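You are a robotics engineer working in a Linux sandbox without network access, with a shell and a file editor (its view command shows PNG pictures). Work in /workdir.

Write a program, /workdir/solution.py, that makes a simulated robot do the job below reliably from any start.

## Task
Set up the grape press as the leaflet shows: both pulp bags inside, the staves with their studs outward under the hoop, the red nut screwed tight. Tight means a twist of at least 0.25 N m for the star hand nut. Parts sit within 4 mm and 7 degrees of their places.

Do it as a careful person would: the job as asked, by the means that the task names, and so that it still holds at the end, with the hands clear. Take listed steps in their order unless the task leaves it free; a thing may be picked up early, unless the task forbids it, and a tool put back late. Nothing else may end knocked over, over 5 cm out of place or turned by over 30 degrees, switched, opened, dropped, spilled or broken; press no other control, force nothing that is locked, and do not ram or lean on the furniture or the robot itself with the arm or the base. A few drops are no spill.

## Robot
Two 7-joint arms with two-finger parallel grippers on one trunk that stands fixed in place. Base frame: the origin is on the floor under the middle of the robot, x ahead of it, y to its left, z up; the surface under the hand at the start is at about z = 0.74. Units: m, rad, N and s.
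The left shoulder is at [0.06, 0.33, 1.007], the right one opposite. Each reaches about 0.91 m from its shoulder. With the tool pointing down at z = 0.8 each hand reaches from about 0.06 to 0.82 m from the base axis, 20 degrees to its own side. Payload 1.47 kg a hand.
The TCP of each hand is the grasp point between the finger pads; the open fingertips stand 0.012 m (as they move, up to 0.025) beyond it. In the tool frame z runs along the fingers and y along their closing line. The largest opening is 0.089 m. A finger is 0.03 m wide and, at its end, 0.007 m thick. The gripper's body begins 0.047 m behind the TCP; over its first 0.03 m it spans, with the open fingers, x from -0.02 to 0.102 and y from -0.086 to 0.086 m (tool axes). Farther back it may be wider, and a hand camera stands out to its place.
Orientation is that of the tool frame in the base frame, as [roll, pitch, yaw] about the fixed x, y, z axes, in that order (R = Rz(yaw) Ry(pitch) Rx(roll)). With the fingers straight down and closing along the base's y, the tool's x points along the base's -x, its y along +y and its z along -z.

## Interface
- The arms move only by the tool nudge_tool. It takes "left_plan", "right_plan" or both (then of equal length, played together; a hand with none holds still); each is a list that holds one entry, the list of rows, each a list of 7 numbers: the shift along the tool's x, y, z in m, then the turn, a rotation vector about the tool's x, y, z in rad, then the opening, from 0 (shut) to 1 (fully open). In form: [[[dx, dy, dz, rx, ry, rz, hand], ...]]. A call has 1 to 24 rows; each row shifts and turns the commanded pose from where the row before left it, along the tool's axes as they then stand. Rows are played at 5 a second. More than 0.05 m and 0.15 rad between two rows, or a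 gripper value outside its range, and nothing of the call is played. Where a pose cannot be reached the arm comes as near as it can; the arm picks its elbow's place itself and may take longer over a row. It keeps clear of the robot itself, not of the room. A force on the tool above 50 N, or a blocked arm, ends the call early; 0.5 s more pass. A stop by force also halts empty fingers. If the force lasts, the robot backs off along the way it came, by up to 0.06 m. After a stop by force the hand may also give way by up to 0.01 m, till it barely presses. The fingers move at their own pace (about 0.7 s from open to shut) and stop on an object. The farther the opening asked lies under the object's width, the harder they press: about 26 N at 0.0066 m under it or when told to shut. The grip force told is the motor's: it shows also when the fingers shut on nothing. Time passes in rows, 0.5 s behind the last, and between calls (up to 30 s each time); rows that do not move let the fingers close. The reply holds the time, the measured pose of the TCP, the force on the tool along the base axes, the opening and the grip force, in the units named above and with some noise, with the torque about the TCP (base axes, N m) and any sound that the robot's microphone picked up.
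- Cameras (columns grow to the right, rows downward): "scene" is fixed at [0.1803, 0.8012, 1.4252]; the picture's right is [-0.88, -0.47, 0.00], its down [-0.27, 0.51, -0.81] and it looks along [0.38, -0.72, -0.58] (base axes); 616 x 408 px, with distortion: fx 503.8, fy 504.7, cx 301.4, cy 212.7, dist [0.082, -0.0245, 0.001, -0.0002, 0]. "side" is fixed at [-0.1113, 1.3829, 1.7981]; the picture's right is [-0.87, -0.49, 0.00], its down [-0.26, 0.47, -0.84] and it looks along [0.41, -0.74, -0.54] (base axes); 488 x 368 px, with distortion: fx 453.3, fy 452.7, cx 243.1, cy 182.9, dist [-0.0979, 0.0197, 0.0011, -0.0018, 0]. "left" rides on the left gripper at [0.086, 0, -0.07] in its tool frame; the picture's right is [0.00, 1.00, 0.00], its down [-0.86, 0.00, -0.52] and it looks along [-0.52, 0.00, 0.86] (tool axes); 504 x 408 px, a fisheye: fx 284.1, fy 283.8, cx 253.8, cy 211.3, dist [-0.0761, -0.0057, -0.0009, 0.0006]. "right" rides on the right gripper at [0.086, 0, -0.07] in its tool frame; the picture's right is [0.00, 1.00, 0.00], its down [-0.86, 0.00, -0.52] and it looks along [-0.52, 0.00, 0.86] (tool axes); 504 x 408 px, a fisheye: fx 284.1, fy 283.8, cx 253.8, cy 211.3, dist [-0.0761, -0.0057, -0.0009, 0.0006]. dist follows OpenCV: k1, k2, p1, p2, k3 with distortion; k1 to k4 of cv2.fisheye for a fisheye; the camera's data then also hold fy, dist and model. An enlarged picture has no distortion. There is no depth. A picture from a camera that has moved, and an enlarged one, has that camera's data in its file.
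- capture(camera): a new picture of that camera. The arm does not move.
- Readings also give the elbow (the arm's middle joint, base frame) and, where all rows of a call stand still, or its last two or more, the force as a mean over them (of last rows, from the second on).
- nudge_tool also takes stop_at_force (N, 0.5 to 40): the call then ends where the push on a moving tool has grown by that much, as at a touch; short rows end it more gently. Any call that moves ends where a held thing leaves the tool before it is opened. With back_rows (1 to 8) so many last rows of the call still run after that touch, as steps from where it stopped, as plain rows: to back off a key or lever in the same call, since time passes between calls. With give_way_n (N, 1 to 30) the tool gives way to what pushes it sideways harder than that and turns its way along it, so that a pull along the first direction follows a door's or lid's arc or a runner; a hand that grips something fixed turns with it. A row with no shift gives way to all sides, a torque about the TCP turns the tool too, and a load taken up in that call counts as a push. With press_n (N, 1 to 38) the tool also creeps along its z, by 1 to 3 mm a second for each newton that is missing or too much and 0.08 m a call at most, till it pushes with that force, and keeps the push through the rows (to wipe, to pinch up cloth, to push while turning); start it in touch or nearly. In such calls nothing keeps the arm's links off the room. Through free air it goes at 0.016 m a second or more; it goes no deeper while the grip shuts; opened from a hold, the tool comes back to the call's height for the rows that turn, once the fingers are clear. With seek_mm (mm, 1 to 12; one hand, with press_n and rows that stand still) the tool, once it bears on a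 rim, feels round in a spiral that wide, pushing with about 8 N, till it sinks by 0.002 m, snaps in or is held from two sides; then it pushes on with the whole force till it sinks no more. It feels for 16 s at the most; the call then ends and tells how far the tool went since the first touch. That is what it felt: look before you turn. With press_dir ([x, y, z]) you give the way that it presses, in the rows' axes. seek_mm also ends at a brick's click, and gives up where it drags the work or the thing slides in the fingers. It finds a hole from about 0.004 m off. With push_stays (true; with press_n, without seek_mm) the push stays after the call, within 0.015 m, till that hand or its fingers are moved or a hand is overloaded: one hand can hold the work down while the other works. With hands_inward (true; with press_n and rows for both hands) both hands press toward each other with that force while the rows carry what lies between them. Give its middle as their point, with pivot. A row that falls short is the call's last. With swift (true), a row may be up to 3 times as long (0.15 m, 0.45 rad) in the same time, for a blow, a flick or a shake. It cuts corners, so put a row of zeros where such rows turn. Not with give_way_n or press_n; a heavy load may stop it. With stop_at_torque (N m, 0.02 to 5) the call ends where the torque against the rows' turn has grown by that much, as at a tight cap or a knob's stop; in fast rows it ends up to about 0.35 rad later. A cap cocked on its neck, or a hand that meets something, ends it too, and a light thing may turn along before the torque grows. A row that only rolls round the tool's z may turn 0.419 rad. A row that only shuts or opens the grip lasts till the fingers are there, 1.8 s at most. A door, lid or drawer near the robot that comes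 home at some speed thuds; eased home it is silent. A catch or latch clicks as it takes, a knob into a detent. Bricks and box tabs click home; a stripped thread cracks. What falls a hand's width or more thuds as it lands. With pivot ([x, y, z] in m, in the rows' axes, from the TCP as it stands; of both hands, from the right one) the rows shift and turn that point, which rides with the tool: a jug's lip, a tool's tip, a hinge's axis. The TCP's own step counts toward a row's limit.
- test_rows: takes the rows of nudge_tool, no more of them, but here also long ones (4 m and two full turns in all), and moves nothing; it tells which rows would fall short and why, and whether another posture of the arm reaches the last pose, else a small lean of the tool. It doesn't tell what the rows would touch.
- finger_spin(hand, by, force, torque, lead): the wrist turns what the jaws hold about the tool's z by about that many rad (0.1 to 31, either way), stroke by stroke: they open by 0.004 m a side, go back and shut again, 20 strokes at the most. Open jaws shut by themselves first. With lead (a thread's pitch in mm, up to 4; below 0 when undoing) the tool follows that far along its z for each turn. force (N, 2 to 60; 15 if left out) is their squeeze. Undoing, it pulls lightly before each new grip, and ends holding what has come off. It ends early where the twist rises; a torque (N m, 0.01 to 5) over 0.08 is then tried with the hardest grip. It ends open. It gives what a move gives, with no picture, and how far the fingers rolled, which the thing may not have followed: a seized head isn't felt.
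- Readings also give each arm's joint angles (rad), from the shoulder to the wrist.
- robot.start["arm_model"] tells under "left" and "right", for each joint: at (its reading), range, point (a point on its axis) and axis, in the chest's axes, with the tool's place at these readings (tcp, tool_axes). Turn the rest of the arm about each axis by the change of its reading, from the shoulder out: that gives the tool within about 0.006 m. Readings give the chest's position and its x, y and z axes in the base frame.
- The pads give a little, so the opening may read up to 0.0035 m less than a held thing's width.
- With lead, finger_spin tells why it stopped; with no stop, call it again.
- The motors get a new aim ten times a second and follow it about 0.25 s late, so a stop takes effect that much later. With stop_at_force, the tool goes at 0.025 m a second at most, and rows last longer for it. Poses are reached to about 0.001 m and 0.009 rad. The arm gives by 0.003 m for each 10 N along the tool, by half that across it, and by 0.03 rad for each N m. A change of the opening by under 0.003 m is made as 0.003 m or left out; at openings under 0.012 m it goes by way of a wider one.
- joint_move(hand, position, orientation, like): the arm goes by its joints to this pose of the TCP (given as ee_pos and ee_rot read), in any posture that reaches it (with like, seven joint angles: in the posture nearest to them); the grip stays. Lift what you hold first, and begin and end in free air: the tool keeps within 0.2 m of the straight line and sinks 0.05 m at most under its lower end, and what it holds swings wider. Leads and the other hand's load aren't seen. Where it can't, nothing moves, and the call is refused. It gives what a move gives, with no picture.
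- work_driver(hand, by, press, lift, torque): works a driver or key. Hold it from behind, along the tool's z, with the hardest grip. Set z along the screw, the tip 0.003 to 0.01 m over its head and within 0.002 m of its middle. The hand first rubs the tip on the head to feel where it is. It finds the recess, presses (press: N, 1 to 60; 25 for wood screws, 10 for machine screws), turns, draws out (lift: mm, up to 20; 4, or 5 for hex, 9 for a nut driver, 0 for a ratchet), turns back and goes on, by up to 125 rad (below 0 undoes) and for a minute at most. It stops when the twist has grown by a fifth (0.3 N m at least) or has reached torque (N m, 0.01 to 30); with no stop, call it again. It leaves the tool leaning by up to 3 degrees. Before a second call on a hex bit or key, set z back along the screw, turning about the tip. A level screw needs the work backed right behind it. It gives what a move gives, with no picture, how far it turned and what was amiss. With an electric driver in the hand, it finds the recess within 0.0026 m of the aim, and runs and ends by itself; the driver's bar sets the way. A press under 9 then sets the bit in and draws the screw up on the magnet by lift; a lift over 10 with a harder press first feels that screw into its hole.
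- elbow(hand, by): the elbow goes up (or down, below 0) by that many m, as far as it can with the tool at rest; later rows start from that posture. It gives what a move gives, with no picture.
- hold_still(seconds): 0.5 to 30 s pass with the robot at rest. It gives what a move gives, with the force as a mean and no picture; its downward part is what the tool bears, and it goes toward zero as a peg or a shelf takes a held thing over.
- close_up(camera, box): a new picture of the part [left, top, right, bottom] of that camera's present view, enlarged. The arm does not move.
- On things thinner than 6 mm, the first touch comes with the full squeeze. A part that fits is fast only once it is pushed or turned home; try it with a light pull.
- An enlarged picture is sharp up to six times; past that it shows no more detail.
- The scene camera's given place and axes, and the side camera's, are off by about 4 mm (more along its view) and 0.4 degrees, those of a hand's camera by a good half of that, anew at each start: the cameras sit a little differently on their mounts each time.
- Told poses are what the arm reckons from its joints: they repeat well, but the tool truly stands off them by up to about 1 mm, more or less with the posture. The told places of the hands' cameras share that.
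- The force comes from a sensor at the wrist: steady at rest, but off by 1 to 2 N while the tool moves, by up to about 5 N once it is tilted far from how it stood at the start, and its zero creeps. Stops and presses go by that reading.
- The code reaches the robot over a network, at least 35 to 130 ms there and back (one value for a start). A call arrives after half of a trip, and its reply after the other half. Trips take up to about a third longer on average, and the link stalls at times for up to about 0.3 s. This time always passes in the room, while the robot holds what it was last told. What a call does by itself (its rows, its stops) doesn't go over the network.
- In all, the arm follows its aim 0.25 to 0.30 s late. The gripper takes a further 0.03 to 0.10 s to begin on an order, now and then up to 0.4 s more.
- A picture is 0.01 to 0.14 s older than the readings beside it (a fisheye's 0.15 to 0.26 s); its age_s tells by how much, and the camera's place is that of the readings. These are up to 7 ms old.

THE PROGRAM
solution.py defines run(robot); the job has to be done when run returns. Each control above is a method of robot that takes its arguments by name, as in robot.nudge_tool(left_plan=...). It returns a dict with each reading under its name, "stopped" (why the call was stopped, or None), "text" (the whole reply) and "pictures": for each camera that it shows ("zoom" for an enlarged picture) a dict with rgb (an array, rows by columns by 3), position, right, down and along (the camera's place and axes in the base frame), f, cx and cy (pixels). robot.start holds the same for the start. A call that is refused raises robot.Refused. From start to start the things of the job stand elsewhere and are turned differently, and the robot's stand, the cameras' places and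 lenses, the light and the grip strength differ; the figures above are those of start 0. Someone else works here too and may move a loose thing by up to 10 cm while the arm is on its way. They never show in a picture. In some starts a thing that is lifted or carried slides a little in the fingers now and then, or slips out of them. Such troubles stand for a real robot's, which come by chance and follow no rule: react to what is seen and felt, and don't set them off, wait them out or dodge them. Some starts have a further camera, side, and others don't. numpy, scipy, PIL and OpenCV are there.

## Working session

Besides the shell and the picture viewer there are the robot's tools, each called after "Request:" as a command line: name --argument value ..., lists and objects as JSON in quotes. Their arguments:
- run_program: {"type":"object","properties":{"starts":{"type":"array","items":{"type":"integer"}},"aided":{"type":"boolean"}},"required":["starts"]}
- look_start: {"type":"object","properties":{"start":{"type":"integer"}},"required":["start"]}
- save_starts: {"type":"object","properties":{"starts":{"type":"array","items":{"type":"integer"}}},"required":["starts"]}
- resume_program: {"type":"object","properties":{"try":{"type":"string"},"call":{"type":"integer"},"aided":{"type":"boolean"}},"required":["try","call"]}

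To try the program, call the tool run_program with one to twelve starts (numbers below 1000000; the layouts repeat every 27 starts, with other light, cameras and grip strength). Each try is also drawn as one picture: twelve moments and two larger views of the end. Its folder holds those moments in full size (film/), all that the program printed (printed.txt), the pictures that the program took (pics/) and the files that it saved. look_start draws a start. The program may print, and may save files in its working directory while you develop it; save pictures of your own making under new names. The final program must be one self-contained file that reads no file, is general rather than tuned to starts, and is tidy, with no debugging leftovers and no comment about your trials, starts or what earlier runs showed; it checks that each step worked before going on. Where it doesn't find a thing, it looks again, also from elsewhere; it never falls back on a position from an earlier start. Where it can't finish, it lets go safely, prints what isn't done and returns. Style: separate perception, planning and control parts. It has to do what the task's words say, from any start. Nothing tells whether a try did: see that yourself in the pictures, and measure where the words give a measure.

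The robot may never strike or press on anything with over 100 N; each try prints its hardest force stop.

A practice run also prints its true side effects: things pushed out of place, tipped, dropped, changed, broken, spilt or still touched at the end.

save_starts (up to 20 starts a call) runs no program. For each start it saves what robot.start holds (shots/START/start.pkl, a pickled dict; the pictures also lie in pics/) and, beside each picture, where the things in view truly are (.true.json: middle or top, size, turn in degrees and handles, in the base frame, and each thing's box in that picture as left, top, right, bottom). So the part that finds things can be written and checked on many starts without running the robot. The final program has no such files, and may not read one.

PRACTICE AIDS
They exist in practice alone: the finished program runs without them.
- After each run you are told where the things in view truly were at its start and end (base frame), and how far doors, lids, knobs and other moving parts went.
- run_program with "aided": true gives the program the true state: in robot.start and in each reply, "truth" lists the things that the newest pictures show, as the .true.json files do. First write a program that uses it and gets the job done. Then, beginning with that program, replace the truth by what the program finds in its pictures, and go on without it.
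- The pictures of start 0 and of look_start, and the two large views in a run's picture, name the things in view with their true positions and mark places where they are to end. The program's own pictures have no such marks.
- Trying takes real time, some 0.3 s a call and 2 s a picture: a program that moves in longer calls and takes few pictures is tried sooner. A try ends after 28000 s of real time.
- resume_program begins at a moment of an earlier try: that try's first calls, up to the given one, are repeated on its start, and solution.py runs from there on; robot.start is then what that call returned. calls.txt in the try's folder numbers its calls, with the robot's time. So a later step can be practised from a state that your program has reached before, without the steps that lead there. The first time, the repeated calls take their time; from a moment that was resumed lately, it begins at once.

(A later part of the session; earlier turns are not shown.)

```bash
cd /workdir; cat src/h_job.py
```

```text
# ======================================================================================
# The job
# ======================================================================================

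MOST_TAKES, MOST_SETBACKS = 14, 6


def survey_pose(hand):
    return tool_pose((0.56, 0.27 * SIDE[hand], 1.10), 0.0, 31 * DEG)


def rest_pose(hand):
    return tool_pose((0.40, 0.46 * SIDE[hand], 1.03), 0.25 * SIDE[hand], 10 * DEG)


class Job:
    def __init__(self, robot):
        self.link = Link(robot)
        self.arms = {hand: Arm(self.link, hand) for hand in HANDS}
        self.press = None
        self.parts = []
        self.filled = set()  # the sockets that hold a stave, by their azimuths

    def log(self, *words):  # dbg
        print(f"[{self.link.readings['time_s']:.0f}s #{self.link.robot.count}]", *words)  # dbg

    def solids(self, *without):
        """Everything on the table, but for some parts or named fixtures."""
        fixed = [s.at(self.press) for name, solids in FIXTURES.items() if name not in without for s in solids]
        return fixed + [s for part in self.parts if part not in without for s in part.solids()]

    def loose(self, kind):
        return [part for part in self.parts if part.kind == kind and not part.is_placed]

    def use(self, hand):
        """The arm, with the other one out of its way."""
        other = self.arms[other_hand(hand)]
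        if norm((other.aim - rest_pose(other.name))[:3, 3]) > 0.02:
            other.travel(rest_pose(other.name))
        return self.arms[hand]

    # ------------------------------------------------------------------ looking round

    def wide_views(self):
        """A look over the whole table with each hand."""
        for arm in self.arms.values():
            arm.open_to(FULL_GAP)
            arm.move_by(max(1.06 - arm.aim[2, 3], 0) * UP)
            arm.swing_to(survey_pose(arm.name))
        return [arm.glance() for arm in self.arms.values()]

    def survey(self):
        """Finds the press and the loose parts, and tells each hand's camera how it sits."""
        for arm, view in zip(self.arms.values(), self.wide_views()):
            arm.cast = colour_cast(view)
        views = [arm.glance() for arm in self.arms.values()]
        self.press = find_press(views)
        if self.press is None:
            raise Trouble("the press is not in sight")
        self.parts += [Part("stave", self.press @ shift(x, y, 0) @ spin(z=np.pi)) for x in RACK_X for y in RACK_Y]
        seen = {hand: self.calibrate(self.use(hand)) for hand in reversed(HANDS)}
        for stave in self.loose("stave"):
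            stave.pose = seen["left"] @ inverse(self.press) @ stave.pose
        self.press = seen["left"]
        self.arms["right"].bias = seen["right"] @ inverse(self.press)
        for kind in ("bag", "bag", "hoop", "plate", "washer", "nut"):
            part = Part(kind, shift(z=-1))
            part.pose = next(iter(self.candidates(views, part)), part.pose)
            self.parts.append(part)
            self.log("spotted", kind, place(inverse(self.press), part.pose[:3, 3]).round(3))  # dbg

    def calibrate(self, arm):
        """Gives the press frame as this arm finds it."""
        target, views = place(self.press, PAN_HEIGHT * UP), []
        for twist, pitch in np.array([(-70, 10), (0, 30), (70, 10)]) * DEG:
            arm.travel(view_pose(arm.name, target, 0.27, self.solids(), twist * SIDE[arm.name], pitch), rest=True)
            views.append(arm.zoom(place(self.press, CORNERS["pan"]), 0.025))
        press, arm.mount_error, share = calibrate(views, self.press)
        self.log("calibrated", arm.name, press[:3, 3].round(4), round(bearing(press[:, 0]) / DEG, 2), round(share, 2))  # dbg
        if share < 0.3:
            raise Trouble("the pan does not show clearly")
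        return press

    def lookalikes(self, part, margin=0.0):
        """What a picture could pass off for the part."""
        pan = [cylinder(PAN_RADIUS + margin, 0, PAN_HEIGHT)] if margin or part.kind == "nut" else []
        return [s.at(self.press) for s in FIXTURES["leaflet"] + pan]

    def candidates(self, views, part):
        """Where wide views suggest that the part lies."""
        twins = [other.middle() for other in self.parts if other.kind == part.kind and other is not part]
        return [pose for pose in rough_poses(views, part.kind, self.press, self.lookalikes(part, 0.025))
                if all(norm((pose[:3, 3] - twin)[:2]) > 0.05 for twin in twins)]

    def inspect(self, part):
        """Looks closely, from two sides, for a part about where it is expected; tells whether it is there."""
        arm, views = self.use(nearer_hand(part.middle())), []
        arm.open_to(FULL_GAP)
        stands = [view_pose(arm.name, part.middle(), 0.27, self.solids(), sideways=side) for side in degrees(-18, 18)]
        for stand in sorted(stands, key=lambda pose: norm(pose[:3, 3] - arm.aim[:3, 3])):
            arm.travel(stand, rest=True)
            if not views:
                near = [(norm((pose[:3, 3] - part.middle())[:2]), pose) for pose in self.candidates([arm.glance()], part)]
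                distance, pose = min(near, key=lambda one: one[0], default=(0, None))
                if pose is not None and distance < 0.14 and (distance > 0.012 or part.is_disturbed):
                    self.log("  elsewhere", part.kind, round(distance, 3))  # dbg
                    part.pose = pose
            views.append(arm.zoom(part.middle()[None], part.radius() + 0.025))
        pose = recognise(views, part, self.press, self.lookalikes(part), self.solids(part, "table", "board"))
        if pose is not None:
            part.pose, part.is_disturbed = pose, False
            if part.kind != "nut":
                part.cloth = cloth_beside(views, part, self.press)
            report(self, part)  # dbg
        return pose is not None

    def inspect_staves(self, stave, point, radius):
        """Looks from three sides at the staves round a point; tells whether the one that is sought is there."""
        hand, stands = three_stands(point, self.solids())
        arm, sketches = self.use(hand), []
        arm.open_to(FULL_GAP)
        for stand in min(stands, stands[::-1], key=lambda order: norm((order[0] - arm.aim)[:3, 3])):
            arm.travel(stand, rest=True)
            sketches.append(Sketch(arm.zoom(point[None], radius)))
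        views = [sketch.view for sketch in sketches]
        for other in self.loose("stave"):
            if other is not stave and not other.is_disturbed and all(v.shows(v.project(other.corners())).all() for v in views):
                pose = settle_stave(sketches, other.pose)
                other.pose, other.is_disturbed = (other.pose, True) if pose is None else (pose, False)
        unknown = [stave] + [other for other in self.loose("stave") if other.is_disturbed]
        bodies = self.solids(*unknown, "pan", "holders")
        middle = find_stave(sketches, bodies, self.solids(*unknown))
        if middle is not None:
            stave.pose, stave.is_disturbed = with_stud(views, middle, stave.pose, bodies), False
            self.log("found stave", stave.middle().round(4), "tilt", round(tilt_of(stave.pose) / DEG), "stud", stave.pose[:3, 0].round(2))  # dbg
            report(self, stave)  # dbg
        return middle is not None

    def locate_stave(self, stave):
        """Finds a stave that has fallen or been moved."""
        expected = stave.middle()
        for point in search_points(expected, self.press):
            if self.inspect_staves(stave, point, 0.11):
                if norm(stave.middle() - expected) < 0.01 or self.inspect_staves(stave, stave.middle(), 0.085):
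                    return
        raise Trouble("a stave is not to be found")

    def locate(self, part):
        """Finds just how a loose part lies: where it was last seen, or else anywhere on the table."""
        if part.kind == "stave":
            if part.is_disturbed or tilt_of(part.pose) > 15 * DEG:
                self.locate_stave(part)
            return
        if part.pose[2, 3] > 0 and (self.inspect(part) or self.inspect(part)):
            return
        for part.pose in self.candidates(self.wide_views(), part)[:3]:
            if self.inspect(part):
                return
        raise Trouble(f"the {part.kind} is not to be found")

    # --------------------------------------------------------------- taking and leaving

    def fetch(self, part, goals):
        """Takes up a part so that it can go to one of the goals, by way of a handier spot if need be.
        Gives the arm and its goal."""
        for _ in range(MOST_TAKES):
            self.locate(part)
            for stave in self.loose("stave"):
                if stave.is_disturbed:
                    self.locate(stave)
            way = plan_exact(part, goals, self.solids(part))
            if way is None:
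                self.restage(part, goals)
            elif self.take(part, way):
                return self.arms[way.hand], self.arms[way.hand].bias @ way.goal
        raise Trouble(f"the {part.kind} does not stay in the fingers")

    def restage(self, part, goals):
        """Moves a part that cannot go straight to a goal to a handier spot; or a stave that is in the way of that."""
        way = self.first_move(part, goals, plan_staging) or self.first_move(part, goals, plan_push)
        if way is None:
            raise Trouble(f"the {part.kind} lies where no hand can take it")
        part, way = way
        if way.track:
            self.push(part, way)
        elif self.take(part, way):
            if way.taker:
                self.hand_over(self.arms[way.hand], way.goal, *way.taker)
                self.put_away(goals)
            else:
                self.put_down(self.arms[way.hand], way.goal)

    def first_move(self, part, goals, planner):
        """The part and the way that a planner finds for it, or else a stave that bars that way and
        how to set it aside; or None."""
        near = sorted((s for s in self.loose("stave") if s is not part), key=lambda s: clearance(s.corners(), part.solids(), 1))
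        for count in (0, 1, 2, 4, 7):
            way = planner(part, self.press, goals, self.solids(part, *near[:count]))
            if way is not None and count == 0:
                return part, way
            if way is not None:
                tools = way.track or [part.pose @ way.grasp.taking]
                for stave in sorted(near[:count], key=lambda s: min(room(t, way.grasp.gap, s.solids(), (0, APPROACH)) for t in tools)):
                    aside = plan_staging(stave, self.press, [], self.solids(stave))
                    if aside is not None:
                        return stave, aside
        return None

    def push(self, part, way):
        """Slides or turns a part with shut fingers."""
        arm, start = self.use(way.hand), way.track[0]
        self.log("push", part.kind, way.hand, [t[:3, 3].round(3) for t in (start, way.track[-1])], "lean", round(np.arccos(-start[2, 2]) / DEG))  # dbg
        arm.open_to(0)
        arm.travel(within_reach(arm.name, moved(start, 0.04 * UP), 0.004))
        if not arm.move(start, stop_at_force=4):
            arm.play(way.track[1:], stop_at_force=7)
            part.pose = way.goal
            arm.move_by(0.006 * unit((way.track[-2] - way.track[-1])[:3, 3]))
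        arm.move(within_reach(arm.name, moved(arm.aim, 0.05 * UP), 0.004))
        part.is_disturbed = True

    def hand_over(self, giver, meeting, grasp, tool):
        """Lets the other hand take the bag that one holds; where that fails, the first one keeps it."""
        taker, bag = self.arms[other_hand(giver.name)], giver.held
        giver.travel(meeting @ giver.grasp)
        taker.open_to(grasp.gap)
        taker.travel(tool @ shift(z=-2 * APPROACH), rest=True)
        bag.pose = meeting
        views = [arm.zoom(bag.corners(), 0.02) for arm in (giver, taker)]
        tool = see_offered(views, bag, self.press, giver.solids() + taker.solids()) @ inverse(meeting) @ tool
        taker.move(tool @ shift(z=-APPROACH))
        if self.close_on(taker, bag, grasp, tool):
            self.link.call("capture", camera="scene")  # dbg
            giver.release(0.016)
            giver.move(giver.aim @ shift(z=-2 * APPROACH))
            self.use(taker.name)
        else:
            taker.glance()  # dbg
            taker.move(taker.aim @ shift(z=-2 * APPROACH))
            self.use(giver.name)

    def is_there(self, arm, part, tolerance):
        """Looks whether a part stands where it is believed to."""
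        pose = look_again(arm.zoom(part.corners(), 0.015), part, shift(*part.middle()), [0.003, 0.003, 0, 0, 0, 0.03],
                          self.solids(part, "table", "board", "pan") + arm.solids())
        return pose is not None and norm(Part(part.kind, pose).middle() - part.middle()) < tolerance

    def is_as_believed(self, arm, stave):
        """Looks whether a standing stave stands as it is believed to, and notes how it does."""
        sketch, believed = Sketch(arm.zoom(stave.corners(), 0.015)), stave.pose
        pose = settle_stave([sketch], believed)
        if pose is believed:
            stave.pose = with_stud([sketch.view], pose @ shift(z=STAVE_HEIGHT / 2), pose, [])
        else:
            stave.is_disturbed = True
        return np.allclose(stave.pose, believed) and not stave.is_disturbed

    def take(self, part, way):
        """Grips a part and lifts it; tells whether that worked."""
        arm, grasp = self.use(way.hand), way.grasp
        tool = part.pose @ grasp.taking
        self.log("take", part.kind, way.hand, "cost", round(way.cost, 1), "w", grasp.width, round(grasp.gap, 3), "roll", round(roll_of(grasp) / DEG), "lean", [round(np.arccos(-t[2, 2]) / DEG) for t in (tool, way.goal @ grasp.holding)], "to", way.goal[:3, 3].round(3), round(tilt_of(way.goal) / DEG))  # dbg
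        arm.open_to(grasp.gap)
        before = within_reach(arm.name, tool @ shift(z=-APPROACH), 0.004)
        arm.travel(before, rest=True)
        if part.kind != "stave" and not self.is_there(arm, part, 0.004):
            return False
        if part.kind == "stave" and grasp.holding[2, 2] < -0.8 and not self.is_as_believed(arm, part):
            part.missed_from.append(tool)
            return False
        if self.close_on(arm, part, grasp, tool):
            arm.move(within_reach(arm.name, moved(arm.aim, 0.03 * UP), 0.004))
            return True
        part.is_disturbed = True
        part.missed_from.append(tool)
        arm.move(before)
        return False

    @staticmethod
    def close_on(arm, part, grasp, tool):
        """Goes the last stretch to a part and grips it; tells whether the fingers hold it."""
        arm.move(tool, stop_at_force=5)
        if norm((arm.pose - tool)[:3, 3]) < 0.004:
            holding, play = grasp.holding.copy(), min(0.008, 0.4 * grasp.width)
            holding[:3, 3] += holding[:3, :3] @ ((inverse(tool) @ arm.pose)[:3, 3] * (1, 0, 1))
            more = 0.0015 if snag(part.cloth, tool, grasp.gap) else play + 0.03 * np.sin(roll_of(grasp))
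            if arm.grip(part, holding, grasp.width - play, grasp.width + more):
                return True
            arm.set_gap(grasp.gap)
        print("   missed", ((arm.pose - tool)[:3, 3] * 1000).round(1), arm.force)  # dbg
        return False

    def put_down(self, arm, spot):
        """Sets what the hand holds on the table."""
        arm.travel(within_reach(arm.name, moved(spot, 0.015 * UP) @ arm.grasp, 0.004), rest=True)
        arm.move(moved(spot, -0.012 * UP) @ arm.grasp, step=0.002, stop_at_force=2.5)
        self.log("put down", place(inverse(spot), arm.held_pose()[:3, 3]).round(4), arm.force)  # dbg
        self.leave(arm, 0.02)

    @staticmethod
    def leave(arm, wider):
        arm.release(wider)
        arm.move(within_reach(arm.name, arm.aim @ shift(z=-APPROACH), 0.004))

    def see_held(self, arm):
        """Looks whether what the hand holds has slid in the fingers."""
        part = arm.held
        part.pose = arm.held_pose()
        view = arm.zoom(part.corners(), 0.012)
        pose = look_again(view, part, arm.pose, [0.003, 0, 0.003, 0, 0.04, 0], arm.solids() + self.solids(part, "table", "board", "pan"))
        if pose is not None:
            part.pose, arm.grasp = pose, inverse(pose) @ arm.pose

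    def lower(self, arm, goal, play):
        """Lowers what the hand holds onto its goal, feeling round for the way if it rests more than
        `play` above. Gives how far above it ends."""
        foot = inverse(arm.grasp)[:3, 3]
        arm.centre(foot, goal[:3, 3])
        for attempt in range(2):
            if attempt:
                self.wiggle(arm, 0.003)
            arm.move_by((goal[2, 3] - 0.003 - place(arm.pose, foot)[2]) * UP, step=0.002, stop_at_force=3)
            self.log("  lowered", ((place(arm.pose, foot) - goal[:3, 3]) * 1000).round(1), arm.force, arm.read("moment"))  # dbg
            above = place(arm.pose, foot)[2] - goal[2, 3]
            if above <= play or arm.held.kind == "hoop":
                break
        return above

    # --------------------------------------------------------------------------- bags

    def set_bag(self):
        bag = self.loose("bag")[0]
        taken = [other.pose for other in self.parts if other.kind == "bag" and other.is_placed]
        arm, pocket = self.fetch(bag, seats("bag", self.press, taken))
        arm.travel(within_reach(arm.name, pocket @ shift(0.014, 0, 0.028) @ arm.grasp, 0.004), rest=True)
        arm.zoom(place(arm.held_pose(), CORNERS["bag"]), 0.012)  # dbg
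        arm.move(pocket @ shift(0, 0, 0.020) @ arm.grasp, stop_at_force=4)
        if self.lower(arm, pocket, 0.008) > 0.008:
            arm.move(moved(arm.aim, 0.012 * UP + 0.014 * pocket[:3, 0]))
            raise Setback("a bag does not go into the pan")
        self.leave(arm, 0.004)
        bag.is_placed = True
        self.log("placed", self.is_there(arm, bag, 0.003))  # dbg

    # ------------------------------------------------------------------------- staves

    def set_stave(self):
        """Sets one more stave, in the leaflet's order."""
        steps = [[azimuth for azimuth in step if azimuth not in self.filled] for step in SOCKET_STEPS]
        waiting = [socket_pose(self.press, azimuth) for step in steps for azimuth in step]
        stave, number = next_stave(self.loose("stave"), waiting, len(steps[0] or steps[1]))
        self.log("stave for", (steps[0] + steps[1])[number])  # dbg
        arm, entry = self.fetch(stave, [waiting[number]])
        self.seat_stave(arm, inverse(arm.bias) @ entry)
        stave.is_placed = True
        self.filled.add((steps[0] + steps[1])[number])
        checkpoint(self, f"stave {len(self.filled)}")  # dbg

    def aim_stave(self, arm, entry):
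        """Looks at the stave's foot and the socket together; gives the socket's mouth as seen."""
        stave = arm.held
        view = arm.zoom(np.vstack([place(arm.held_pose(), [[0, 0, 0], [0, 0, 0.05]]), entry[:3, 3]]), 0.028)
        others = self.solids(stave, "pan", "board", "table")
        stave.pose, stave_share = see_held_stave(view, arm.held_pose(), others)
        press, pan_share = see_pan(view, arm.bias @ self.press, others + stave.solids() + arm.solids())
        self.log("seen stave", ((inverse(arm.held_pose()) @ stave.pose)[:3, 3] * 1000).round(1), (turn_of(inverse(arm.held_pose()) @ stave.pose) * 1000).round(), round(stave_share, 2), "pan", ((press - self.press)[:2, 3] * 1000).round(1), round(pan_share, 2))  # dbg
        if stave_share > 0.4:
            arm.grasp = inverse(stave.pose) @ arm.pose
        return (press @ inverse(self.press) if pan_share > 0.3 else arm.bias) @ entry

    def seat_stave(self, arm, entry):
        """Sets the stave in the hand into the socket with this mouth."""
        def sunk():
            return mouth[2, 3] - arm.held_pose()[2, 3]

        for attempt in range(4):
            look = within_reach(arm.name, look_pose(entry, arm.grasp), 0.004)
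            if attempt:
                arm.play([moved(arm.aim, 0.012 * UP), look], rest=True)
            else:
                arm.travel(look, rest=True)
            mouth = self.aim_stave(arm, entry)
            arm.play([moved(mouth, 0.011 * UP) @ arm.grasp, mouth @ shift(z=0.007) @ arm.grasp], rest=True)
            arm.centre(inverse(arm.grasp)[:3, 3], place(mouth, 0.007 * UP))
            arm.move_by(-0.012 * mouth[:3, 2], step=0.001, stop_at_force=3)
            self.log("probe", (place(inverse(mouth), arm.held_pose()[:3, 3]) * 1000).round(1), arm.force)  # dbg
            rim = sunk()
            if rim < 0.003:
                arm.zoom(place(arm.held_pose(), [[0, 0, 0]]), 0.02)  # dbg
                self.wiggle(arm, 0.003)
                self.log("wiggle", (place(inverse(mouth), arm.held_pose()[:3, 3]) * 1000).round(1), arm.force)  # dbg
            if sunk() >= min(rim + 0.003, 0.003):
                arm.move_by((sunk() - SOCKET_DEPTH - 0.004) * mouth[:3, 2], step=0.002, stop_at_force=4)
                self.log("home", (place(inverse(mouth), arm.held_pose()[:3, 3]) * 1000).round(1), arm.force)  # dbg
                if sunk() >= min(rim + 0.009, 0.006):
                    arm.release(0.008)
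                    arm.move_by(0.025 * UP)
                    return
            arm.grasp = shift(z=np.clip(-rim - 0.001, 0, 0.008)) @ arm.grasp
        raise Setback("a stave does not go into its socket")

    @staticmethod
    def wiggle(arm, radius):
        """Presses lightly and feels round for the hole."""
        radii = np.minimum(0.0004 * np.arange(1, 19), radius)
        spiral = [moved(arm.aim, r * spin(z=k * 60 * DEG)[:3, 0]) for k, r in enumerate(radii)]
        down = (-UP @ arm.aim[:3, :3]).tolist()
        arm.play(spiral + [arm.aim], rest=True, press_n=2.5, press_dir=down)


    # ----------------------------------------------------- hoop, plate, washer and nut

    def hover(self, arm, seat, height):
        """Brings what the hand holds over its seat, just above a height over the mat."""
        over = moved(seat, (MAT_Z + height - seat[2, 3]) * UP)
        arm.travel(within_reach(arm.name, moved(over, 0.012 * UP) @ arm.grasp, 0.004), rest=True)
        self.see_held(arm)
        view = arm.glance()  # dbg
        press, share = see_pan(arm.zoom(place(self.press, CORNERS["pan"]), 0.0), arm.bias @ self.press, self.solids("pan", "board", "table") + arm.solids())  # dbg
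        self.log("  pan", ((press - arm.bias @ self.press)[:2, 3] * 1000).round(1), round(share, 2))  # dbg
        arm.move(moved(over, 0.003 * UP) @ arm.grasp, step=0.01, rest=True)
        return over

    def thread_on(self, arm, seat, rim, play):
        """Lowers what the hand holds over a rim at some height, to within `play` of its seat."""
        for _ in range(2):
            self.hover(arm, seat, rim)
            if self.lower(arm, seat, play) <= play:
                return
            arm.zoom(arm.held.corners(), 0.01)  # dbg
            arm.move_by(0.01 * UP)
        raise Setback(f"the {arm.held.kind} does not go on")

    def slip_on(self, kind):
        """Lowers the hoop over the staves, or the plate or the washer over the spindle."""
        part, = self.loose(kind)
        arm, seat = self.fetch(part, seats(part.kind, self.press, []))
        checkpoint(self, "fetched " + part.kind)  # dbg
        self.thread_on(arm, seat, PAN_FLOOR + STAVE_HEIGHT if part.kind == "hoop" else SPINDLE_TOP, 0.004)
        self.leave(arm, 0.006)
        part.is_placed = True
        self.log("placed", self.is_there(arm, part, 0.004))  # dbg

    def screw_on(self):
        """Sets the nut on the spindle and turns it till it is tight on the washer."""
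        nut, = self.loose("nut")
        arm, start = self.fetch(nut, seats("nut", self.press, []))
        checkpoint(self, "fetched nut")  # dbg
        seat = moved(start, (seat_height("nut") - SPINDLE_TOP) * UP)
        self.thread_on(arm, seat, SPINDLE_TOP, SPINDLE_TOP - seat_height("nut") - 0.003)
        checkpoint(self, "nut on top")  # dbg
        to_go, grasp = 2 * np.pi * (arm.held_pose() - seat)[2, 3] / THREAD_PITCH, arm.grasp
        for _ in range(8):
            rolled, is_tight = arm.screw(25, 1.3 * NUT_TORQUE)
            to_go -= rolled
            self.log("screwed", rolled, is_tight, round(to_go, 1), arm.pose[:3, 3].round(4))  # dbg
            if is_tight and to_go < 3 * np.pi:
                nut.pose = moved(arm.pose @ inverse(grasp), seat[:3, 3] - (arm.pose @ inverse(grasp))[:3, 3])
                nut.is_placed = True
                arm.move(within_reach(arm.name, moved(arm.aim, APPROACH * UP), 0.004))
                self.log("placed", look_again(arm.zoom(nut.corners(), 0.015), nut, nut.pose, [0, 0, 0.003, 0, 0, 0.1], arm.solids()) is not None)  # dbg
                return
            if is_tight:
                to_go -= arm.screw(-np.pi, 5 * NUT_TORQUE)[0]
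        raise Trouble("the nut does not come tight on the washer")

    # ------------------------------------------------------------------ the whole job

    def set_all(self, kind):
        """Sets all parts of a kind; after a setback the part in question is begun anew."""
        step = {"bag": self.set_bag, "stave": self.set_stave, "nut": self.screw_on}.get(kind, lambda: self.slip_on(kind))
        setbacks = 0
        while self.loose(kind):
            try:
                self.put_away()
                step()
                setbacks = 0
            except Setback as setback:
                self.log("SETBACK", setback)  # dbg
                checkpoint(self, "setback")  # dbg
                setbacks += 1
                if setbacks > MOST_SETBACKS:
                    raise

    def put_away(self, goals=()):
        """Sets what a hand holds on the free table, where it is handy for some goals."""
        for arm in self.arms.values():
            if arm.held is not None:
                grasp = grasp_with(0, arm.gap, arm.grasp, arm.grasp)
                spot = plan_leaving(arm.held.kind, arm.name, grasp, self.press, goals, self.solids(arm.held))
                if spot is None:
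                    raise Trouble(f"there is no room to put the {arm.held.kind} down")
                self.put_down(arm, spot)

    def withdraw(self):
        """Puts back what a hand still holds, and takes both hands away."""
        self.put_away()
        for arm in self.arms.values():
            arm.travel(rest_pose(arm.name))
```

```bash
cd /workdir; cat src/a_base.py src/b_kit.py
```

```text
"""Sets up the grape press: pulp bags, staves, hoop, plate, washer and star nut.

The parts of this file, in order: geometry, the kit, perception, planning, control, the job.
Poses are 4 x 4 matrices in the robot's base frame; units are m, rad, N and s.
"""
import collections
import copy
import functools
import itertools

import cv2
import numpy as np
from scipy.ndimage import map_coordinates
from scipy.optimize import least_squares, linear_sum_assignment
from scipy.spatial import ConvexHull
from scipy.spatial.transform import Rotation


class Trouble(Exception):
    """A step did not work, and the job cannot go on."""


class Setback(Trouble):
    """A step did not work this time, and may be begun anew."""


# ======================================================================================
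# Geometry
# ======================================================================================

DEG = np.pi / 180
UP = np.array([0.0, 0.0, 1.0])
FINGERS_DOWN = np.diag([1.0, -1.0, -1.0, 1.0])
inverse = np.linalg.inv
norm = np.linalg.norm


def shift(x=0.0, y=0.0, z=0.0):
    pose = np.eye(4)
    pose[:3, 3] = x, y, z
    return pose


def spin(x=0.0, y=0.0, z=0.0):
    """The turn with this rotation vector."""
    pose = np.eye(4)
    pose[:3, :3] = cv2.Rodrigues(np.array([x, y, z], float))[0]
    return pose


def offset(values):
    """A shift and a rotation vector, six numbers, as a pose."""
    return shift(*values[:3]) @ spin(*values[3:6])


def turn_of(pose):
    return Rotation.from_matrix(pose[:3, :3]).as_rotvec()


def place(pose, points):
    return np.asarray(points, float) @ pose[:3, :3].T + pose[:3, 3]


def moved(pose, by):
    return shift(*by) @ pose


def turned(pose, by, about=None):
    """The pose turned by a rotation vector in base axes, about a point or its own origin."""
    about = pose[:3, 3] if about is None else np.asarray(about)
    return shift(*about) @ spin(*by) @ shift(*-about) @ pose


def unit(vector):
    return vector / (norm(vector, axis=-1, keepdims=True) + 1e-12)


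def wrap(angle, period=2 * np.pi):
    return (angle + period / 2) % period - period / 2


def bearing(vector):
    return np.arctan2(vector[1], vector[0])


def swing(a, b):
    """The rotation vector of the least turn that takes direction a to direction b."""
    axis = np.cross(a, b)
    return unit(axis) * np.arctan2(norm(axis), a @ b)


def tilt_of(pose):
    return np.arccos(np.clip(pose[2, 2], -1, 1))


def levelled(pose):
    return turned(pose, swing(pose[:3, 2], UP))


def tool_pose(position, heading, pitch=0.0):
    """Fingers down, the camera on the side of `heading`, the fingers leaning toward it by `pitch`."""
    return shift(*position) @ spin(z=heading) @ FINGERS_DOWN @ spin(y=pitch)


def lean_and_heading(tool):
    lean = swing(-UP, tool[:3, 2])
    return lean, bearing((spin(*-lean) @ tool)[:3, 0])


def circle(radius, z, count=48):
    angles = np.linspace(0, 2 * np.pi, count, endpoint=False)
    return np.stack([radius * np.cos(angles), radius * np.sin(angles), np.full(count, z)], 1)


class Solid:
    """A box, or an upright cylinder, by the pose of its middle and its half sizes."""

    def __init__(self, pose, half, is_round=False):
        self.pose, self.half, self.is_round = pose, np.array(half, float), is_round

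    def at(self, pose):
        return Solid(pose @ self.pose, self.half, self.is_round)

    def distance(self, points):
        local = np.abs((points - self.pose[:3, 3]) @ self.pose[:3, :3])
        if self.is_round:
            beyond = np.stack([np.hypot(local[..., 0], local[..., 1]), local[..., 2]], -1) - self.half[1:]
        else:
            beyond = local - self.half
        return norm(np.maximum(beyond, 0), axis=-1) + np.minimum(beyond.max(-1), 0)

    def surface(self, spacing):
        grid = np.meshgrid(*[np.linspace(-h, h, int(2 * h / spacing) + 2) for h in self.half])
        points = np.stack(grid, -1).reshape(-1, 3)
        points = points[(np.abs(points) > self.half - 1e-9).any(1)]
        if self.is_round:
            flat = points[:, :2]
            points[:, :2] = unit(flat) * np.abs(flat).max(1, keepdims=True)
        return place(self.pose, points)


def box(x, y, z):
    """The box that spans these three ranges."""
    low, high = np.sort(np.array([x, y, z], float)).T
    return Solid(shift(*(low + high) / 2), (high - low) / 2)


def cylinder(radius, bottom, top):
    return Solid(shift(z=(bottom + top) / 2), (radius, radius, (top - bottom) / 2), True)


def clearance(points, solids, far=0.03):
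    """The least distance from the points to the solids, `far` at most."""
    middle = (points.min(0) + points.max(0)) / 2
    extent = norm(points.max(0) - middle)
    return min([far] + [s.distance(points).min() for s in solids if s.distance(middle) < extent + far])


# ======================================================================================
# The kit: sizes of the parts, and the places that the leaflet gives them
# ======================================================================================
# The press frame lies on the mat under the spindle. The spout points along its -x and
# the rib runs along its y. A part's frame lies in the middle of its underside.

TABLE_Z = 0.74
BOARD_THICKNESS = 0.012
MAT_Z = TABLE_Z + BOARD_THICKNESS
BOARD_X, BOARD_Y = (-0.120, 0.180), (-0.395, 0.395)
TABLE_X, TABLE_Y = (-0.42, 0.34), (-0.62, 0.62)

PAN_RADIUS, PAN_RIM_INSIDE, PAN_HEIGHT, PAN_FLOOR = 0.0935, 0.089, 0.040, 0.026
SOCKET_RADIUS, SOCKET_HALF_DEPTH, SOCKET_HALF_WIDTH, RING_OUTSIDE = 0.0605, 0.0056, 0.0131, 0.069
SOCKET_DEPTH = PAN_HEIGHT - PAN_FLOOR
SPINDLE_RADIUS, SPINDLE_TOP = 0.006, 0.158
SOCKET_STEPS = ([60, 30, 0, -30, -60, -90], [90, 120, 150, 180, 210, 240])

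STAVE_THICKNESS, STAVE_WIDTH, STAVE_HEIGHT, STUD_HEIGHT = 0.010, 0.025, 0.095, 0.063
RACK_X, RACK_Y = (-0.075, -0.020, 0.035), (0.155, 0.210, 0.265, 0.320)
RACK_HEIGHT = 0.015

BAG_THICKNESS, BAG_LENGTH, BAG_HEIGHT, BAG_BEVEL = 0.040, 0.096, 0.055, 0.007
BAG_FROM_SPINDLE = 0.029

HOOP_RADIUS, HOOP_THICKNESS, HOOP_BAND, HOOP_ON_BARS = 0.0685, 0.0016, 0.0125, 0.008
HANDLE_RADIUS, HANDLE_WIDTH, HANDLE_TOP = 0.0888, 0.018, 0.036
PLATE_RADIUS, PLATE_DISC, HUB_RADIUS, PLATE_HEIGHT, HOLE_RADIUS = 0.052, 0.012, 0.021, 0.047, 0.0076
WASHER_RADIUS, WASHER_HEIGHT = 0.017, 0.012
NUT_RADIUS, NUT_HEIGHT, WING_RADIUS, WING_THICKNESS, WING_BOTTOM = 0.0149, 0.025, 0.0278, 0.0072, 0.009
WING_MIDDLE, WING_ROUNDING, NUT_TORQUE, THREAD_PITCH = 0.0168, 0.0022, 0.25, 0.002


def socket_pose(press, azimuth):
    """Where a stave stands in its socket; the stave's x is the way its stud points."""
    return press @ spin(z=azimuth * DEG) @ shift(SOCKET_RADIUS, 0, PAN_FLOOR)


def pocket_pose(press, side):
    """Where a bag stands, beyond the rib (side 0) or before it (1); its x is toward its round side."""
    return press @ spin(z=side * np.pi) @ shift(BAG_FROM_SPINDLE, 0, PAN_FLOOR)


def seat_height(kind):
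    """How high above the mat a part's underside ends."""
    plate = PAN_FLOOR + BAG_HEIGHT
    return {"hoop": PAN_FLOOR + STUD_HEIGHT + 0.004, "plate": plate, "washer": plate + PLATE_HEIGHT,
            "nut": plate + PLATE_HEIGHT + WASHER_HEIGHT}[kind]


def bag_corners(scale, z):
    """The outline of a bag at one height: a half round with blunt ends."""
    arc = circle(0.0484, z, 48)
    arc = arc[arc[:, 0] > 0.012] - (BAG_FROM_SPINDLE, 0, 0)
    ends = [[x, side * y, z] for side in (1, -1) for x, y in ((-0.0194, 0.0436), (-0.0154, 0.0464))]
    return np.vstack([arc, ends]) * (scale, scale, 1)


def rounded(solid, radius):
    """Points on a box with rounded edges."""
    core = np.array(list(itertools.product((1, -1), repeat=3))) * (solid.half - radius)
    ways = unit(np.array([way for way in itertools.product((0, 1), repeat=3) if any(way)], float))
    return place(solid.pose, np.vstack([corner + radius * np.sign(corner) * ways for corner in core]))


def drum(radius, bottom, top):
    return np.vstack([circle(radius, bottom), circle(radius, top)])


def pair(half):
    return -half, half


WINGS = [box(pair(WING_RADIUS), pair(WING_THICKNESS / 2), (WING_BOTTOM, NUT_HEIGHT - 0.0005)).at(spin(z=a))
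         for a in (0, np.pi / 2)]

HANDLES = [box(pair(0.0067), pair(HANDLE_WIDTH / 2), (0.001, HANDLE_TOP)).at(shift(y=s * HANDLE_RADIUS)) for s in (1, -1)]

SOLIDS = {
    "stave": [box(pair(STAVE_THICKNESS / 2), pair(STAVE_WIDTH / 2), (0, STAVE_HEIGHT)),
              box((0, 0.013), pair(0.004), (STUD_HEIGHT - 0.004, STUD_HEIGHT + 0.004))],
    "bag": [box((-0.02, x), pair(y), (0, BAG_HEIGHT))
            for x, y in ((-0.008, 0.048), (0.004, 0.040), (0.013, 0.031), (0.020, 0.018))],
    "hoop": [box((HOOP_RADIUS - 0.002, HOOP_RADIUS + 0.002), pair(0.019), (0, HOOP_BAND)).at(spin(z=k * 30 * DEG))
             for k in range(12)]
    + HANDLES,
    "plate": [cylinder(PLATE_RADIUS, 0, PLATE_DISC), cylinder(HUB_RADIUS, 0, PLATE_HEIGHT)],
    "washer": [cylinder(WASHER_RADIUS, 0, WASHER_HEIGHT)],
    "nut": [cylinder(NUT_RADIUS, 0, NUT_HEIGHT)] + WINGS,
}

PIECES = {
    "pan": [drum(PAN_RADIUS, 0.012, PAN_HEIGHT)],
    "stave": [s.surface(1.0) for s in SOLIDS["stave"]],
    "bag": [np.vstack([bag_corners(0.9, 0.0005), bag_corners(1, BAG_BEVEL),
                       bag_corners(1, BAG_HEIGHT - BAG_BEVEL), bag_corners(0.9, BAG_HEIGHT - 0.0005)])],
    "hoop": [s.surface(1.0) for s in SOLIDS["hoop"]],
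    "plate": [drum(PLATE_RADIUS, 0, PLATE_DISC), drum(HUB_RADIUS, 0, PLATE_HEIGHT)],
    "washer": [drum(WASHER_RADIUS, 0, WASHER_HEIGHT)],
    "nut": [drum(NUT_RADIUS, 0, NUT_HEIGHT)] + [rounded(wing, WING_ROUNDING) for wing in WINGS],
}
CORNERS = {kind: np.vstack(pieces) for kind, pieces in PIECES.items()}


class Part:
    """A loose part and where it is believed to be."""

    def __init__(self, kind, pose):
        self.kind, self.pose = kind, pose
        self.is_placed, self.is_disturbed = False, False
        self.missed_from = []  # tool poses at which the fingers did not get it
        self.cloth = np.zeros((0, 3))  # places beside it that a cloth may fill

    def solids(self):
        return [s.at(self.pose) for s in SOLIDS[self.kind]]

    def corners(self):
        return place(self.pose, CORNERS[self.kind])

    def radius(self):
        return norm(self.corners() - self.middle(), axis=1).max()

    def middle(self):
        return place(self.pose, [0, 0, CORNERS[self.kind][:, 2].max() / 2])


FIXTURES = {
    "table": [box(pair(2), pair(2), (-0.2, -BOARD_THICKNESS))],
    "board": [box(BOARD_X, BOARD_Y, (-0.02, 0))],
    "leaflet": [box((0, 0.10), (-0.205, 0.230), (0, 0.305)).at(shift(0.198, 0, -BOARD_THICKNESS) @ spin(y=27 * DEG))],
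    "pan": [cylinder(PAN_RADIUS, 0, PAN_HEIGHT), box((-0.115, 0), pair(0.008), (0, PAN_FLOOR))],
    "spindle": [cylinder(SPINDLE_RADIUS, 0, SPINDLE_TOP)],
    "holders": [box((x - 0.009, x + 0.009), (y - 0.017, y + 0.017), (0, RACK_HEIGHT)) for x in RACK_X for y in RACK_Y],
    "bars": [box((-0.11, 0.04), (y - 0.006, y + 0.006), (0, HOOP_ON_BARS)) for y in (-0.19, -0.29)],
}
```

```bash
cd /workdir; cat src/d_see2.py src/d_see2b.py src/d_see3.py
```

```text
# ------------------------------------------------------------------------------- staves

def woodiness(view):
    """High on bare wood; low on the pan, on its highlights and on the mat."""
    return view.rgb[..., 1] - view.rgb[..., 2]


def stave_outline_edges(view, pose, low, high):
    """The edges of a stave, between two heights on it, that stand out against what lies behind."""
    edges = box_edges(view, pose, SOLIDS["stave"][0], (0.0008, 0.0008, 0.002))
    return edges[(edges[:, 2] >= low) & (edges[:, 2] <= high)]


def see_held_stave(view, pose, solids):
    """Where the stave in the hand is, by the outline of its lower half; and how well that fits."""
    edges = stave_outline_edges(view, pose, -1.0, 0.05)
    edges = edges[unhidden(view, place(pose, edges[:, :3]), solids)]
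    edges = np.vstack([edges] + 2 * [edges[edges[:, 2] < 0.002]])
    return fit_pose([view], [woodiness(view)], [edges], pose, [0.002, 0.004, 0.0003, 0.004, 0.01, 0.004],
                    reaches_for(view, pose[:3, 3], 0.005))


def see_pan(view, press, solids):
    """The press frame as this one view shows it; and how well that fits."""
    edges = PAN_EDGES[view.shows(view.project(place(press, PAN_EDGES[:, :3])))]
    edges = edges[unhidden(view, place(press, edges[:, :3]), solids, 0.002)]
    return fit_pose([view], [view.rgb[..., 0]], [edges], press, [0.001, 0.001, 0, 0, 0, 0.002],
                    reaches_for(view, press[:3, 3], 0.0016))



# ----------------------------------------------------------------------------- the hoop

def find_hoop(views, press, ignored):
    """The hoop's pose, roughly: a thin dark ring, turned as the two brown spots beside it are."""
    step, bottom = 0.002, MAT_Z + HOOP_ON_BARS
    grid = level_grid(press, TABLE_X, TABLE_Y, HOOP_ON_BARS + HOOP_BAND / 2, step)
    score = 0
    for view in views:
        bright = view.sample(view.rgb.max(-1), grid) + 1
        around = cv2.morphologyEx(bright, cv2.MORPH_CLOSE, np.ones((7, 7), np.uint8))
        line = np.minimum(1 - bright / around, 0.3) * view.sample((view.warm < 0.2) & ~covered(view, ignored), grid) * (bright > 2)
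        score = np.maximum(score, ring_mean(line.astype(np.float32), HOOP_RADIUS / step - 1, HOOP_RADIUS / step + 1))
    if score.max() < 0.07:
        return None
    centre = grid[np.unravel_index(score.argmax(), score.shape)] * (1, 1, 0) + bottom * UP
    poses = [shift(*centre) @ spin(z=angle) for angle in np.arange(-90, 90, 2) * DEG]
    spots = np.array([place(pose, [[0, s * HANDLE_RADIUS, z] for s in (1, -1) for z in (0.02, 0.03, HANDLE_TOP)]) for pose in poses])
    brown = sum(view.sample((view.warm > 0.0) & (view.cool > -0.3), spots) for view in views).reshape(len(poses), 2, 3).sum(2)
    brown = np.sqrt(brown).sum(1)
    return poses[sum(np.roll(brown, k) for k in range(-2, 3)).argmax()]


def band_edges(view, pose):
    """The inner and the outer outline of the hoop's band, the band on the higher side."""
    eye, edges = place(inverse(pose), view.pose[:3, 3]), []
    for side in (1, -1):
        ring = circle_edges(HOOP_RADIUS + side * HOOP_THICKNESS / 2, 0, 90, side > 0)
        wall_shows = side * ((eye - ring[:, :3]) * ring[:, :3]).sum(1) > 0
        ring[~wall_shows, 2] = HOOP_BAND
        edges.append(ring[np.abs(ring[:, 0]) > 0.01])
    return np.vstack(edges)


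# -------------------------------------------------------------------------- loose parts

APPARENT_AREA = {"bag": 0.0035, "plate": 0.0085, "washer": 0.00065, "nut": 0.0011}


def spot(views, kind, press, ignored):
    """Where wide views show patches of a kind's colour and size, the likeliest first."""
    found = []
    for view in views:
        for outline in blobs(view, kind, ignored):
            point = view.on_level(outline.mean(0), MAT_Z + CORNERS[kind][:, 2].max() / 2)
            sight = point - view.pose[:3, 3]
            area = cv2.contourArea(outline) * (norm(sight) / view.focal[0]) ** 2
            doubt = abs(np.log(area / APPARENT_AREA[kind])) + 1 + unit(sight)[2]
            x, y, _ = place(inverse(press), point)
            if doubt < 1.0 and TABLE_X[0] < x < TABLE_X[1] and abs(y) < TABLE_Y[1]:
                found.append((doubt, point))
    points = []
    for _, point in sorted(found, key=lambda one: one[0]):
        if all(norm(point - other) > 0.04 for other in points):
            points.append(point)
    return points


def rough_poses(views, kind, press, ignored):
    """Where a part of this kind may lie, by wide views, the likeliest first."""
    if kind == "hoop":
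        return [pose for pose in [find_hoop(views, press, ignored)] if pose is not None]
    return [shift(*point[:2], MAT_Z) for point in spot(views, kind, press, ignored)]


def attitudes(kind):
    """Ways in which a part may lie, to start a fit from."""
    turns, eighths = ([spin(z=a) for a in np.arange(count) * 2 * np.pi / count] for count in (4, 8))
    if kind == "bag":
        return eighths + [turn @ spin(y=tip) for turn in eighths[:4] for tip in (np.pi / 2, -np.pi / 2)]
    if kind == "plate":
        return [np.eye(4)] + [turn @ spin(y=8 * DEG) for turn in turns]
    tilts = [np.eye(4)] + [turn @ spin(y=40 * DEG) @ inverse(turn) for turn in turns]
    on_edge = [turn @ spin(y=np.pi / 2) @ spin(z=np.pi / 4) for turn in eighths[:4]]
    return on_edge + (tilts if kind == "washer" else [tilt @ turn for tilt in tilts for turn in eighths[:2]])


def in_front(view, point, solids):
    """Those solids that reach nearer to the camera than the point and stand about in line with it."""
    eye = view.pose[:3, 3]
    line = eye + np.linspace(0, 1, 40)[:, None] * (point - eye)
    return [s for s in solids if s.distance(line).min() < 0.06 and s.distance(eye) < norm(point - eye)]


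CLOTH_CELL = 0.004


def cloth_mask(view, press):
    """Where a view shows the red cloth that lies on the table."""
    red = view.mask("pan") & ~covered(view, [cylinder(PAN_RADIUS + 0.006, 0, PAN_HEIGHT).at(press)])
    return cv2.morphologyEx(red.astype(np.uint8), cv2.MORPH_OPEN, np.ones((5, 5), np.uint8))


def cloth_beside(views, part, press):
    """The cells round a part that some view shows as cloth and none as free."""
    span = pair(part.radius() + 0.01)
    cells = np.vstack([level_grid(shift(*part.middle()[:2]), span, span, z, CLOTH_CELL).reshape(-1, 3)
                       for z in np.arange(TABLE_Z, part.corners()[:, 2].max() + 0.01, CLOTH_CELL)])
    is_red = np.array([view.sample(cloth_mask(view, press), cells) > 0.5 for view in views])
    cells, is_red = cells[is_red.any(0)], is_red[:, is_red.any(0)]
    is_free = np.any([~red & unhidden(view, cells, part.solids()) for view, red in zip(views, is_red)]
                     + [solid.distance(cells) < 0.002 for solid in part.solids()], 0)
    return cells[~is_free]


def sight_part(view, part, press, ignored, hiding):
    """Lines of sight round the patch of the part's colour that is nearest to where it is expected."""
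    expected = tuple(view.project(part.middle()))
    scale = norm(part.middle() - view.pose[:3, 3]) / view.focal[0]
    outlines = blobs(view, part.kind, ignored, 0.15 * APPARENT_AREA[part.kind] / scale ** 2)
    if not outlines:
        return None
    outline = max(outlines, key=lambda o: cv2.pointPolygonTest(o, expected, True))
    if part.kind != "nut":
        outline = outline[cv2.dilate(cloth_mask(view, press), np.ones((15, 15), np.uint8))[tuple(outline[:, ::-1].astype(int).T)] == 0]
    rays = free_rays(view, outline, list(ignored) + in_front(view, part.middle(), hiding))
    return rays if len(rays) > 20 else None


def meeting_point(sightings):
    """The point nearest to the middle lines of sight."""
    across = [np.eye(3) - np.outer(*2 * [unit(rays.max(0) + rays.min(0))]) for _, rays in sightings]
    return np.linalg.solve(sum(across), sum(a @ view.pose[:3, 3] for a, (view, _) in zip(across, sightings)))


RIMS = {"washer": [(WASHER_RADIUS, WASHER_HEIGHT), (HOLE_RADIUS, WASHER_HEIGHT)],
        "plate": [(PLATE_RADIUS, PLATE_DISC), (HOLE_RADIUS, PLATE_HEIGHT)]}


def rim_edges(view, kind, pose):
    """The upper rim and the hole of a round part, and as much of its lower rim as the view shows."""
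    radius, eye = RIMS[kind][0][0], place(inverse(pose), view.pose[:3, 3])
    lower = circle_edges(radius, 0.002 * (kind == "plate"), 40, True)
    lower = lower[((eye - lower[:, :3]) * lower[:, :3]).sum(1) > 0.15 * radius * norm(eye)]
    return np.vstack([circle_edges(*rim, 50, True) for rim in RIMS[kind]] + [lower])


def telling_edges(view, kind, pose):
    """The edges by which a part is told in a view, each set with the image that shows it best."""
    red, green, blue = np.moveaxis(view.rgb, 2, 0)
    if kind == "hoop":
        handles = np.vstack([box_edges(view, pose, handle, [0.002] * 3) for handle in HANDLES])
        return [(band_edges(view, pose), -40 * np.log(view.rgb.max(-1) + 5)), (handles, view.rgb)]
    if kind in RIMS:
        edges = rim_edges(view, kind, pose)
        return [(edges[unhidden(view, place(pose, edges[:, :3]), Part(kind, pose).solids()[1:])], view.rgb)]
    image = np.minimum(red, blue) - 0.5 * green if kind == "bag" else red - 1.3 * green
    return [(hull_edges(view, pose, PIECES[kind]), image)]


def trace_part(views, kind, pose, spread, doubt, hiding=(), frame=None):
    """A part's pose by its edges, from a guess within `doubt`; and the misfit."""
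    sets = [(view, image, edges[unhidden(view, place(pose, edges[:, :3]), hiding)])
            for view in views for edges, image in telling_edges(view, kind, pose)]
    pose, share = fit_pose(*zip(*sets), pose, spread, reaches_for(views[0], pose[:3, 3], doubt), frame)
    return pose, 0.002 * (1 - share)


def refit(sightings, kind, pose, spread):
    """A part's pose, from a near guess; and the misfit. Shiny round parts are told by their edges."""
    if kind not in RIMS:
        return fit_outline(sightings, PIECES[kind], pose, spread)
    return trace_part([view for view, _ in sightings], kind, pose, np.multiply(spread, [1, 1, 1, 1, 1, 0]),
                      0.0025 if kind == "washer" else 0.005)


def right_way_up(sightings, nut, spread, supports):
    """A nut looks much the same upside down; of the two poses, the one that fits and rests on something."""
    twins = [refit(sightings, "nut", nut @ shift(z=WING_MIDDLE) @ spin(x=a) @ shift(z=-WING_MIDDLE), spread) for a in (0, np.pi)]
    print("   twins", [(round(tilt_of(p) / DEG), round(m * 1000, 2), round(1000 * clearance(place(p, CORNERS["nut"]), supports), 1)) for p, m in twins])  # dbg
    return min(twins, key=lambda fit: fit[1] + 0.06 * abs(clearance(place(fit[0], CORNERS["nut"]), supports)))


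def fit_part(sightings, kind, supports):
    """A loose part's pose from two close views; and the misfit."""
    middle, height, spread = meeting_point(sightings), CORNERS[kind][:, 2].max(), [0.02] * 3 + [0.6] * 3
    thinned = [(view, rays[::3]) for view, rays in sightings]
    starts = [shift(*middle) @ attitude @ shift(z=-height / 2) for attitude in attitudes(kind)]
    shapes = [PIECES[kind]] + (kind == "washer") * [[circle(WASHER_RADIUS, WASHER_HEIGHT)]]
    first = spread[:3] + [0] * 3 if kind == "plate" else spread
    fits = sorted((fit_outline(thinned, shape, start, first, 14) for start in starts for shape in shapes), key=lambda fit: fit[1])
    poses = [pose if pose[2, 2] > 0 or kind == "nut" else pose @ shift(z=height) @ spin(x=np.pi) for pose, _ in fits]
    pose, misfit = min((refit(sightings, kind, pose, spread) for pose in poses[:10 if kind in RIMS else 2]),
                       key=lambda fit: fit[1])
    if kind == "nut":
        pose, misfit = right_way_up(sightings, pose, spread, supports)
    if tilt_of(pose) < 3.5 * DEG:
        pose = turned(pose, swing(pose[:3, 2], UP), place(pose, height * UP))
        pose, misfit = refit(sightings, kind, pose, [0.02, 0.02, 0.02, 0, 0, 0.6])
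    return pose, misfit


WORST_MISFIT = {"bag": 0.0016, "hoop": 0.0012, "plate": 0.0011, "washer": 0.0013, "nut": 0.0009}


def recognise(views, part, press, ignored, hiding):
    """A loose part's pose from two close views of where it is expected; None if they don't show it."""
    if part.kind == "hoop":
        pose = find_hoop(views, press, ignored)
        if pose is None:
            return None
        pose, misfit = trace_part(views, "hoop", pose, [0.005] * 3 + [0.05] * 3, 0.005)
        if tilt_of(pose) < 1.5 * DEG:
            pose = levelled(pose)
    else:
        sightings = [(view, sight_part(view, part, press, ignored, hiding)) for view in views]
        if any(rays is None for _, rays in sightings):
            return None
        pose, misfit = fit_part(sightings, part.kind, hiding + [s.at(press) for s in FIXTURES["table"] + FIXTURES["board"]])
    print("   recognise", part.kind, pose[:3, 3].round(4), "yaw", round(bearing(pose[:, 0]) / DEG, 1), "tilt", round(tilt_of(pose) / DEG, 1), "mis", round(misfit * 1000, 2))  # dbg
    return pose if misfit < WORST_MISFIT[part.kind] else None


def see_offered(views, bag, press, hiding):
    """The pose of a bag that one hand holds out to the other, from the views of both."""
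    sightings = [(view, sight_part(view, bag, press, (), hiding)) for view in views]
    if all(rays is not None for _, rays in sightings):
        pose, misfit = fit_outline(sightings, PIECES["bag"], bag.pose, [0.01, 0.01, 0.003, 0.01, 0.01, 0.2])
        print("   offered", ((inverse(bag.pose) @ pose)[:3, 3] * 1000).round(1), (turn_of(inverse(bag.pose) @ pose) / DEG).round(1), "mis", round(misfit * 1000, 2))  # dbg
        if misfit < WORST_MISFIT["bag"]:
            return pose
    return bag.pose


def look_again(view, part, frame, spread, hiding):
    """A part's pose from one more view; None if it is not about where it is believed to be."""
    fits = [trace_part([view], part.kind, part.pose, spread, doubt, hiding, frame) for doubt in (0.002, 0.006)]
    pose, misfit = min(fits, key=lambda fit: fit[1])
    change = inverse(frame) @ pose @ inverse(part.pose) @ frame  # dbg
    print("   again", part.kind, (change[:3, 3] * 1000).round(1), (turn_of(change) / DEG).round(1), "mis", round(misfit * 1000, 2))  # dbg
    return pose if misfit < WORST_MISFIT[part.kind] else None
```

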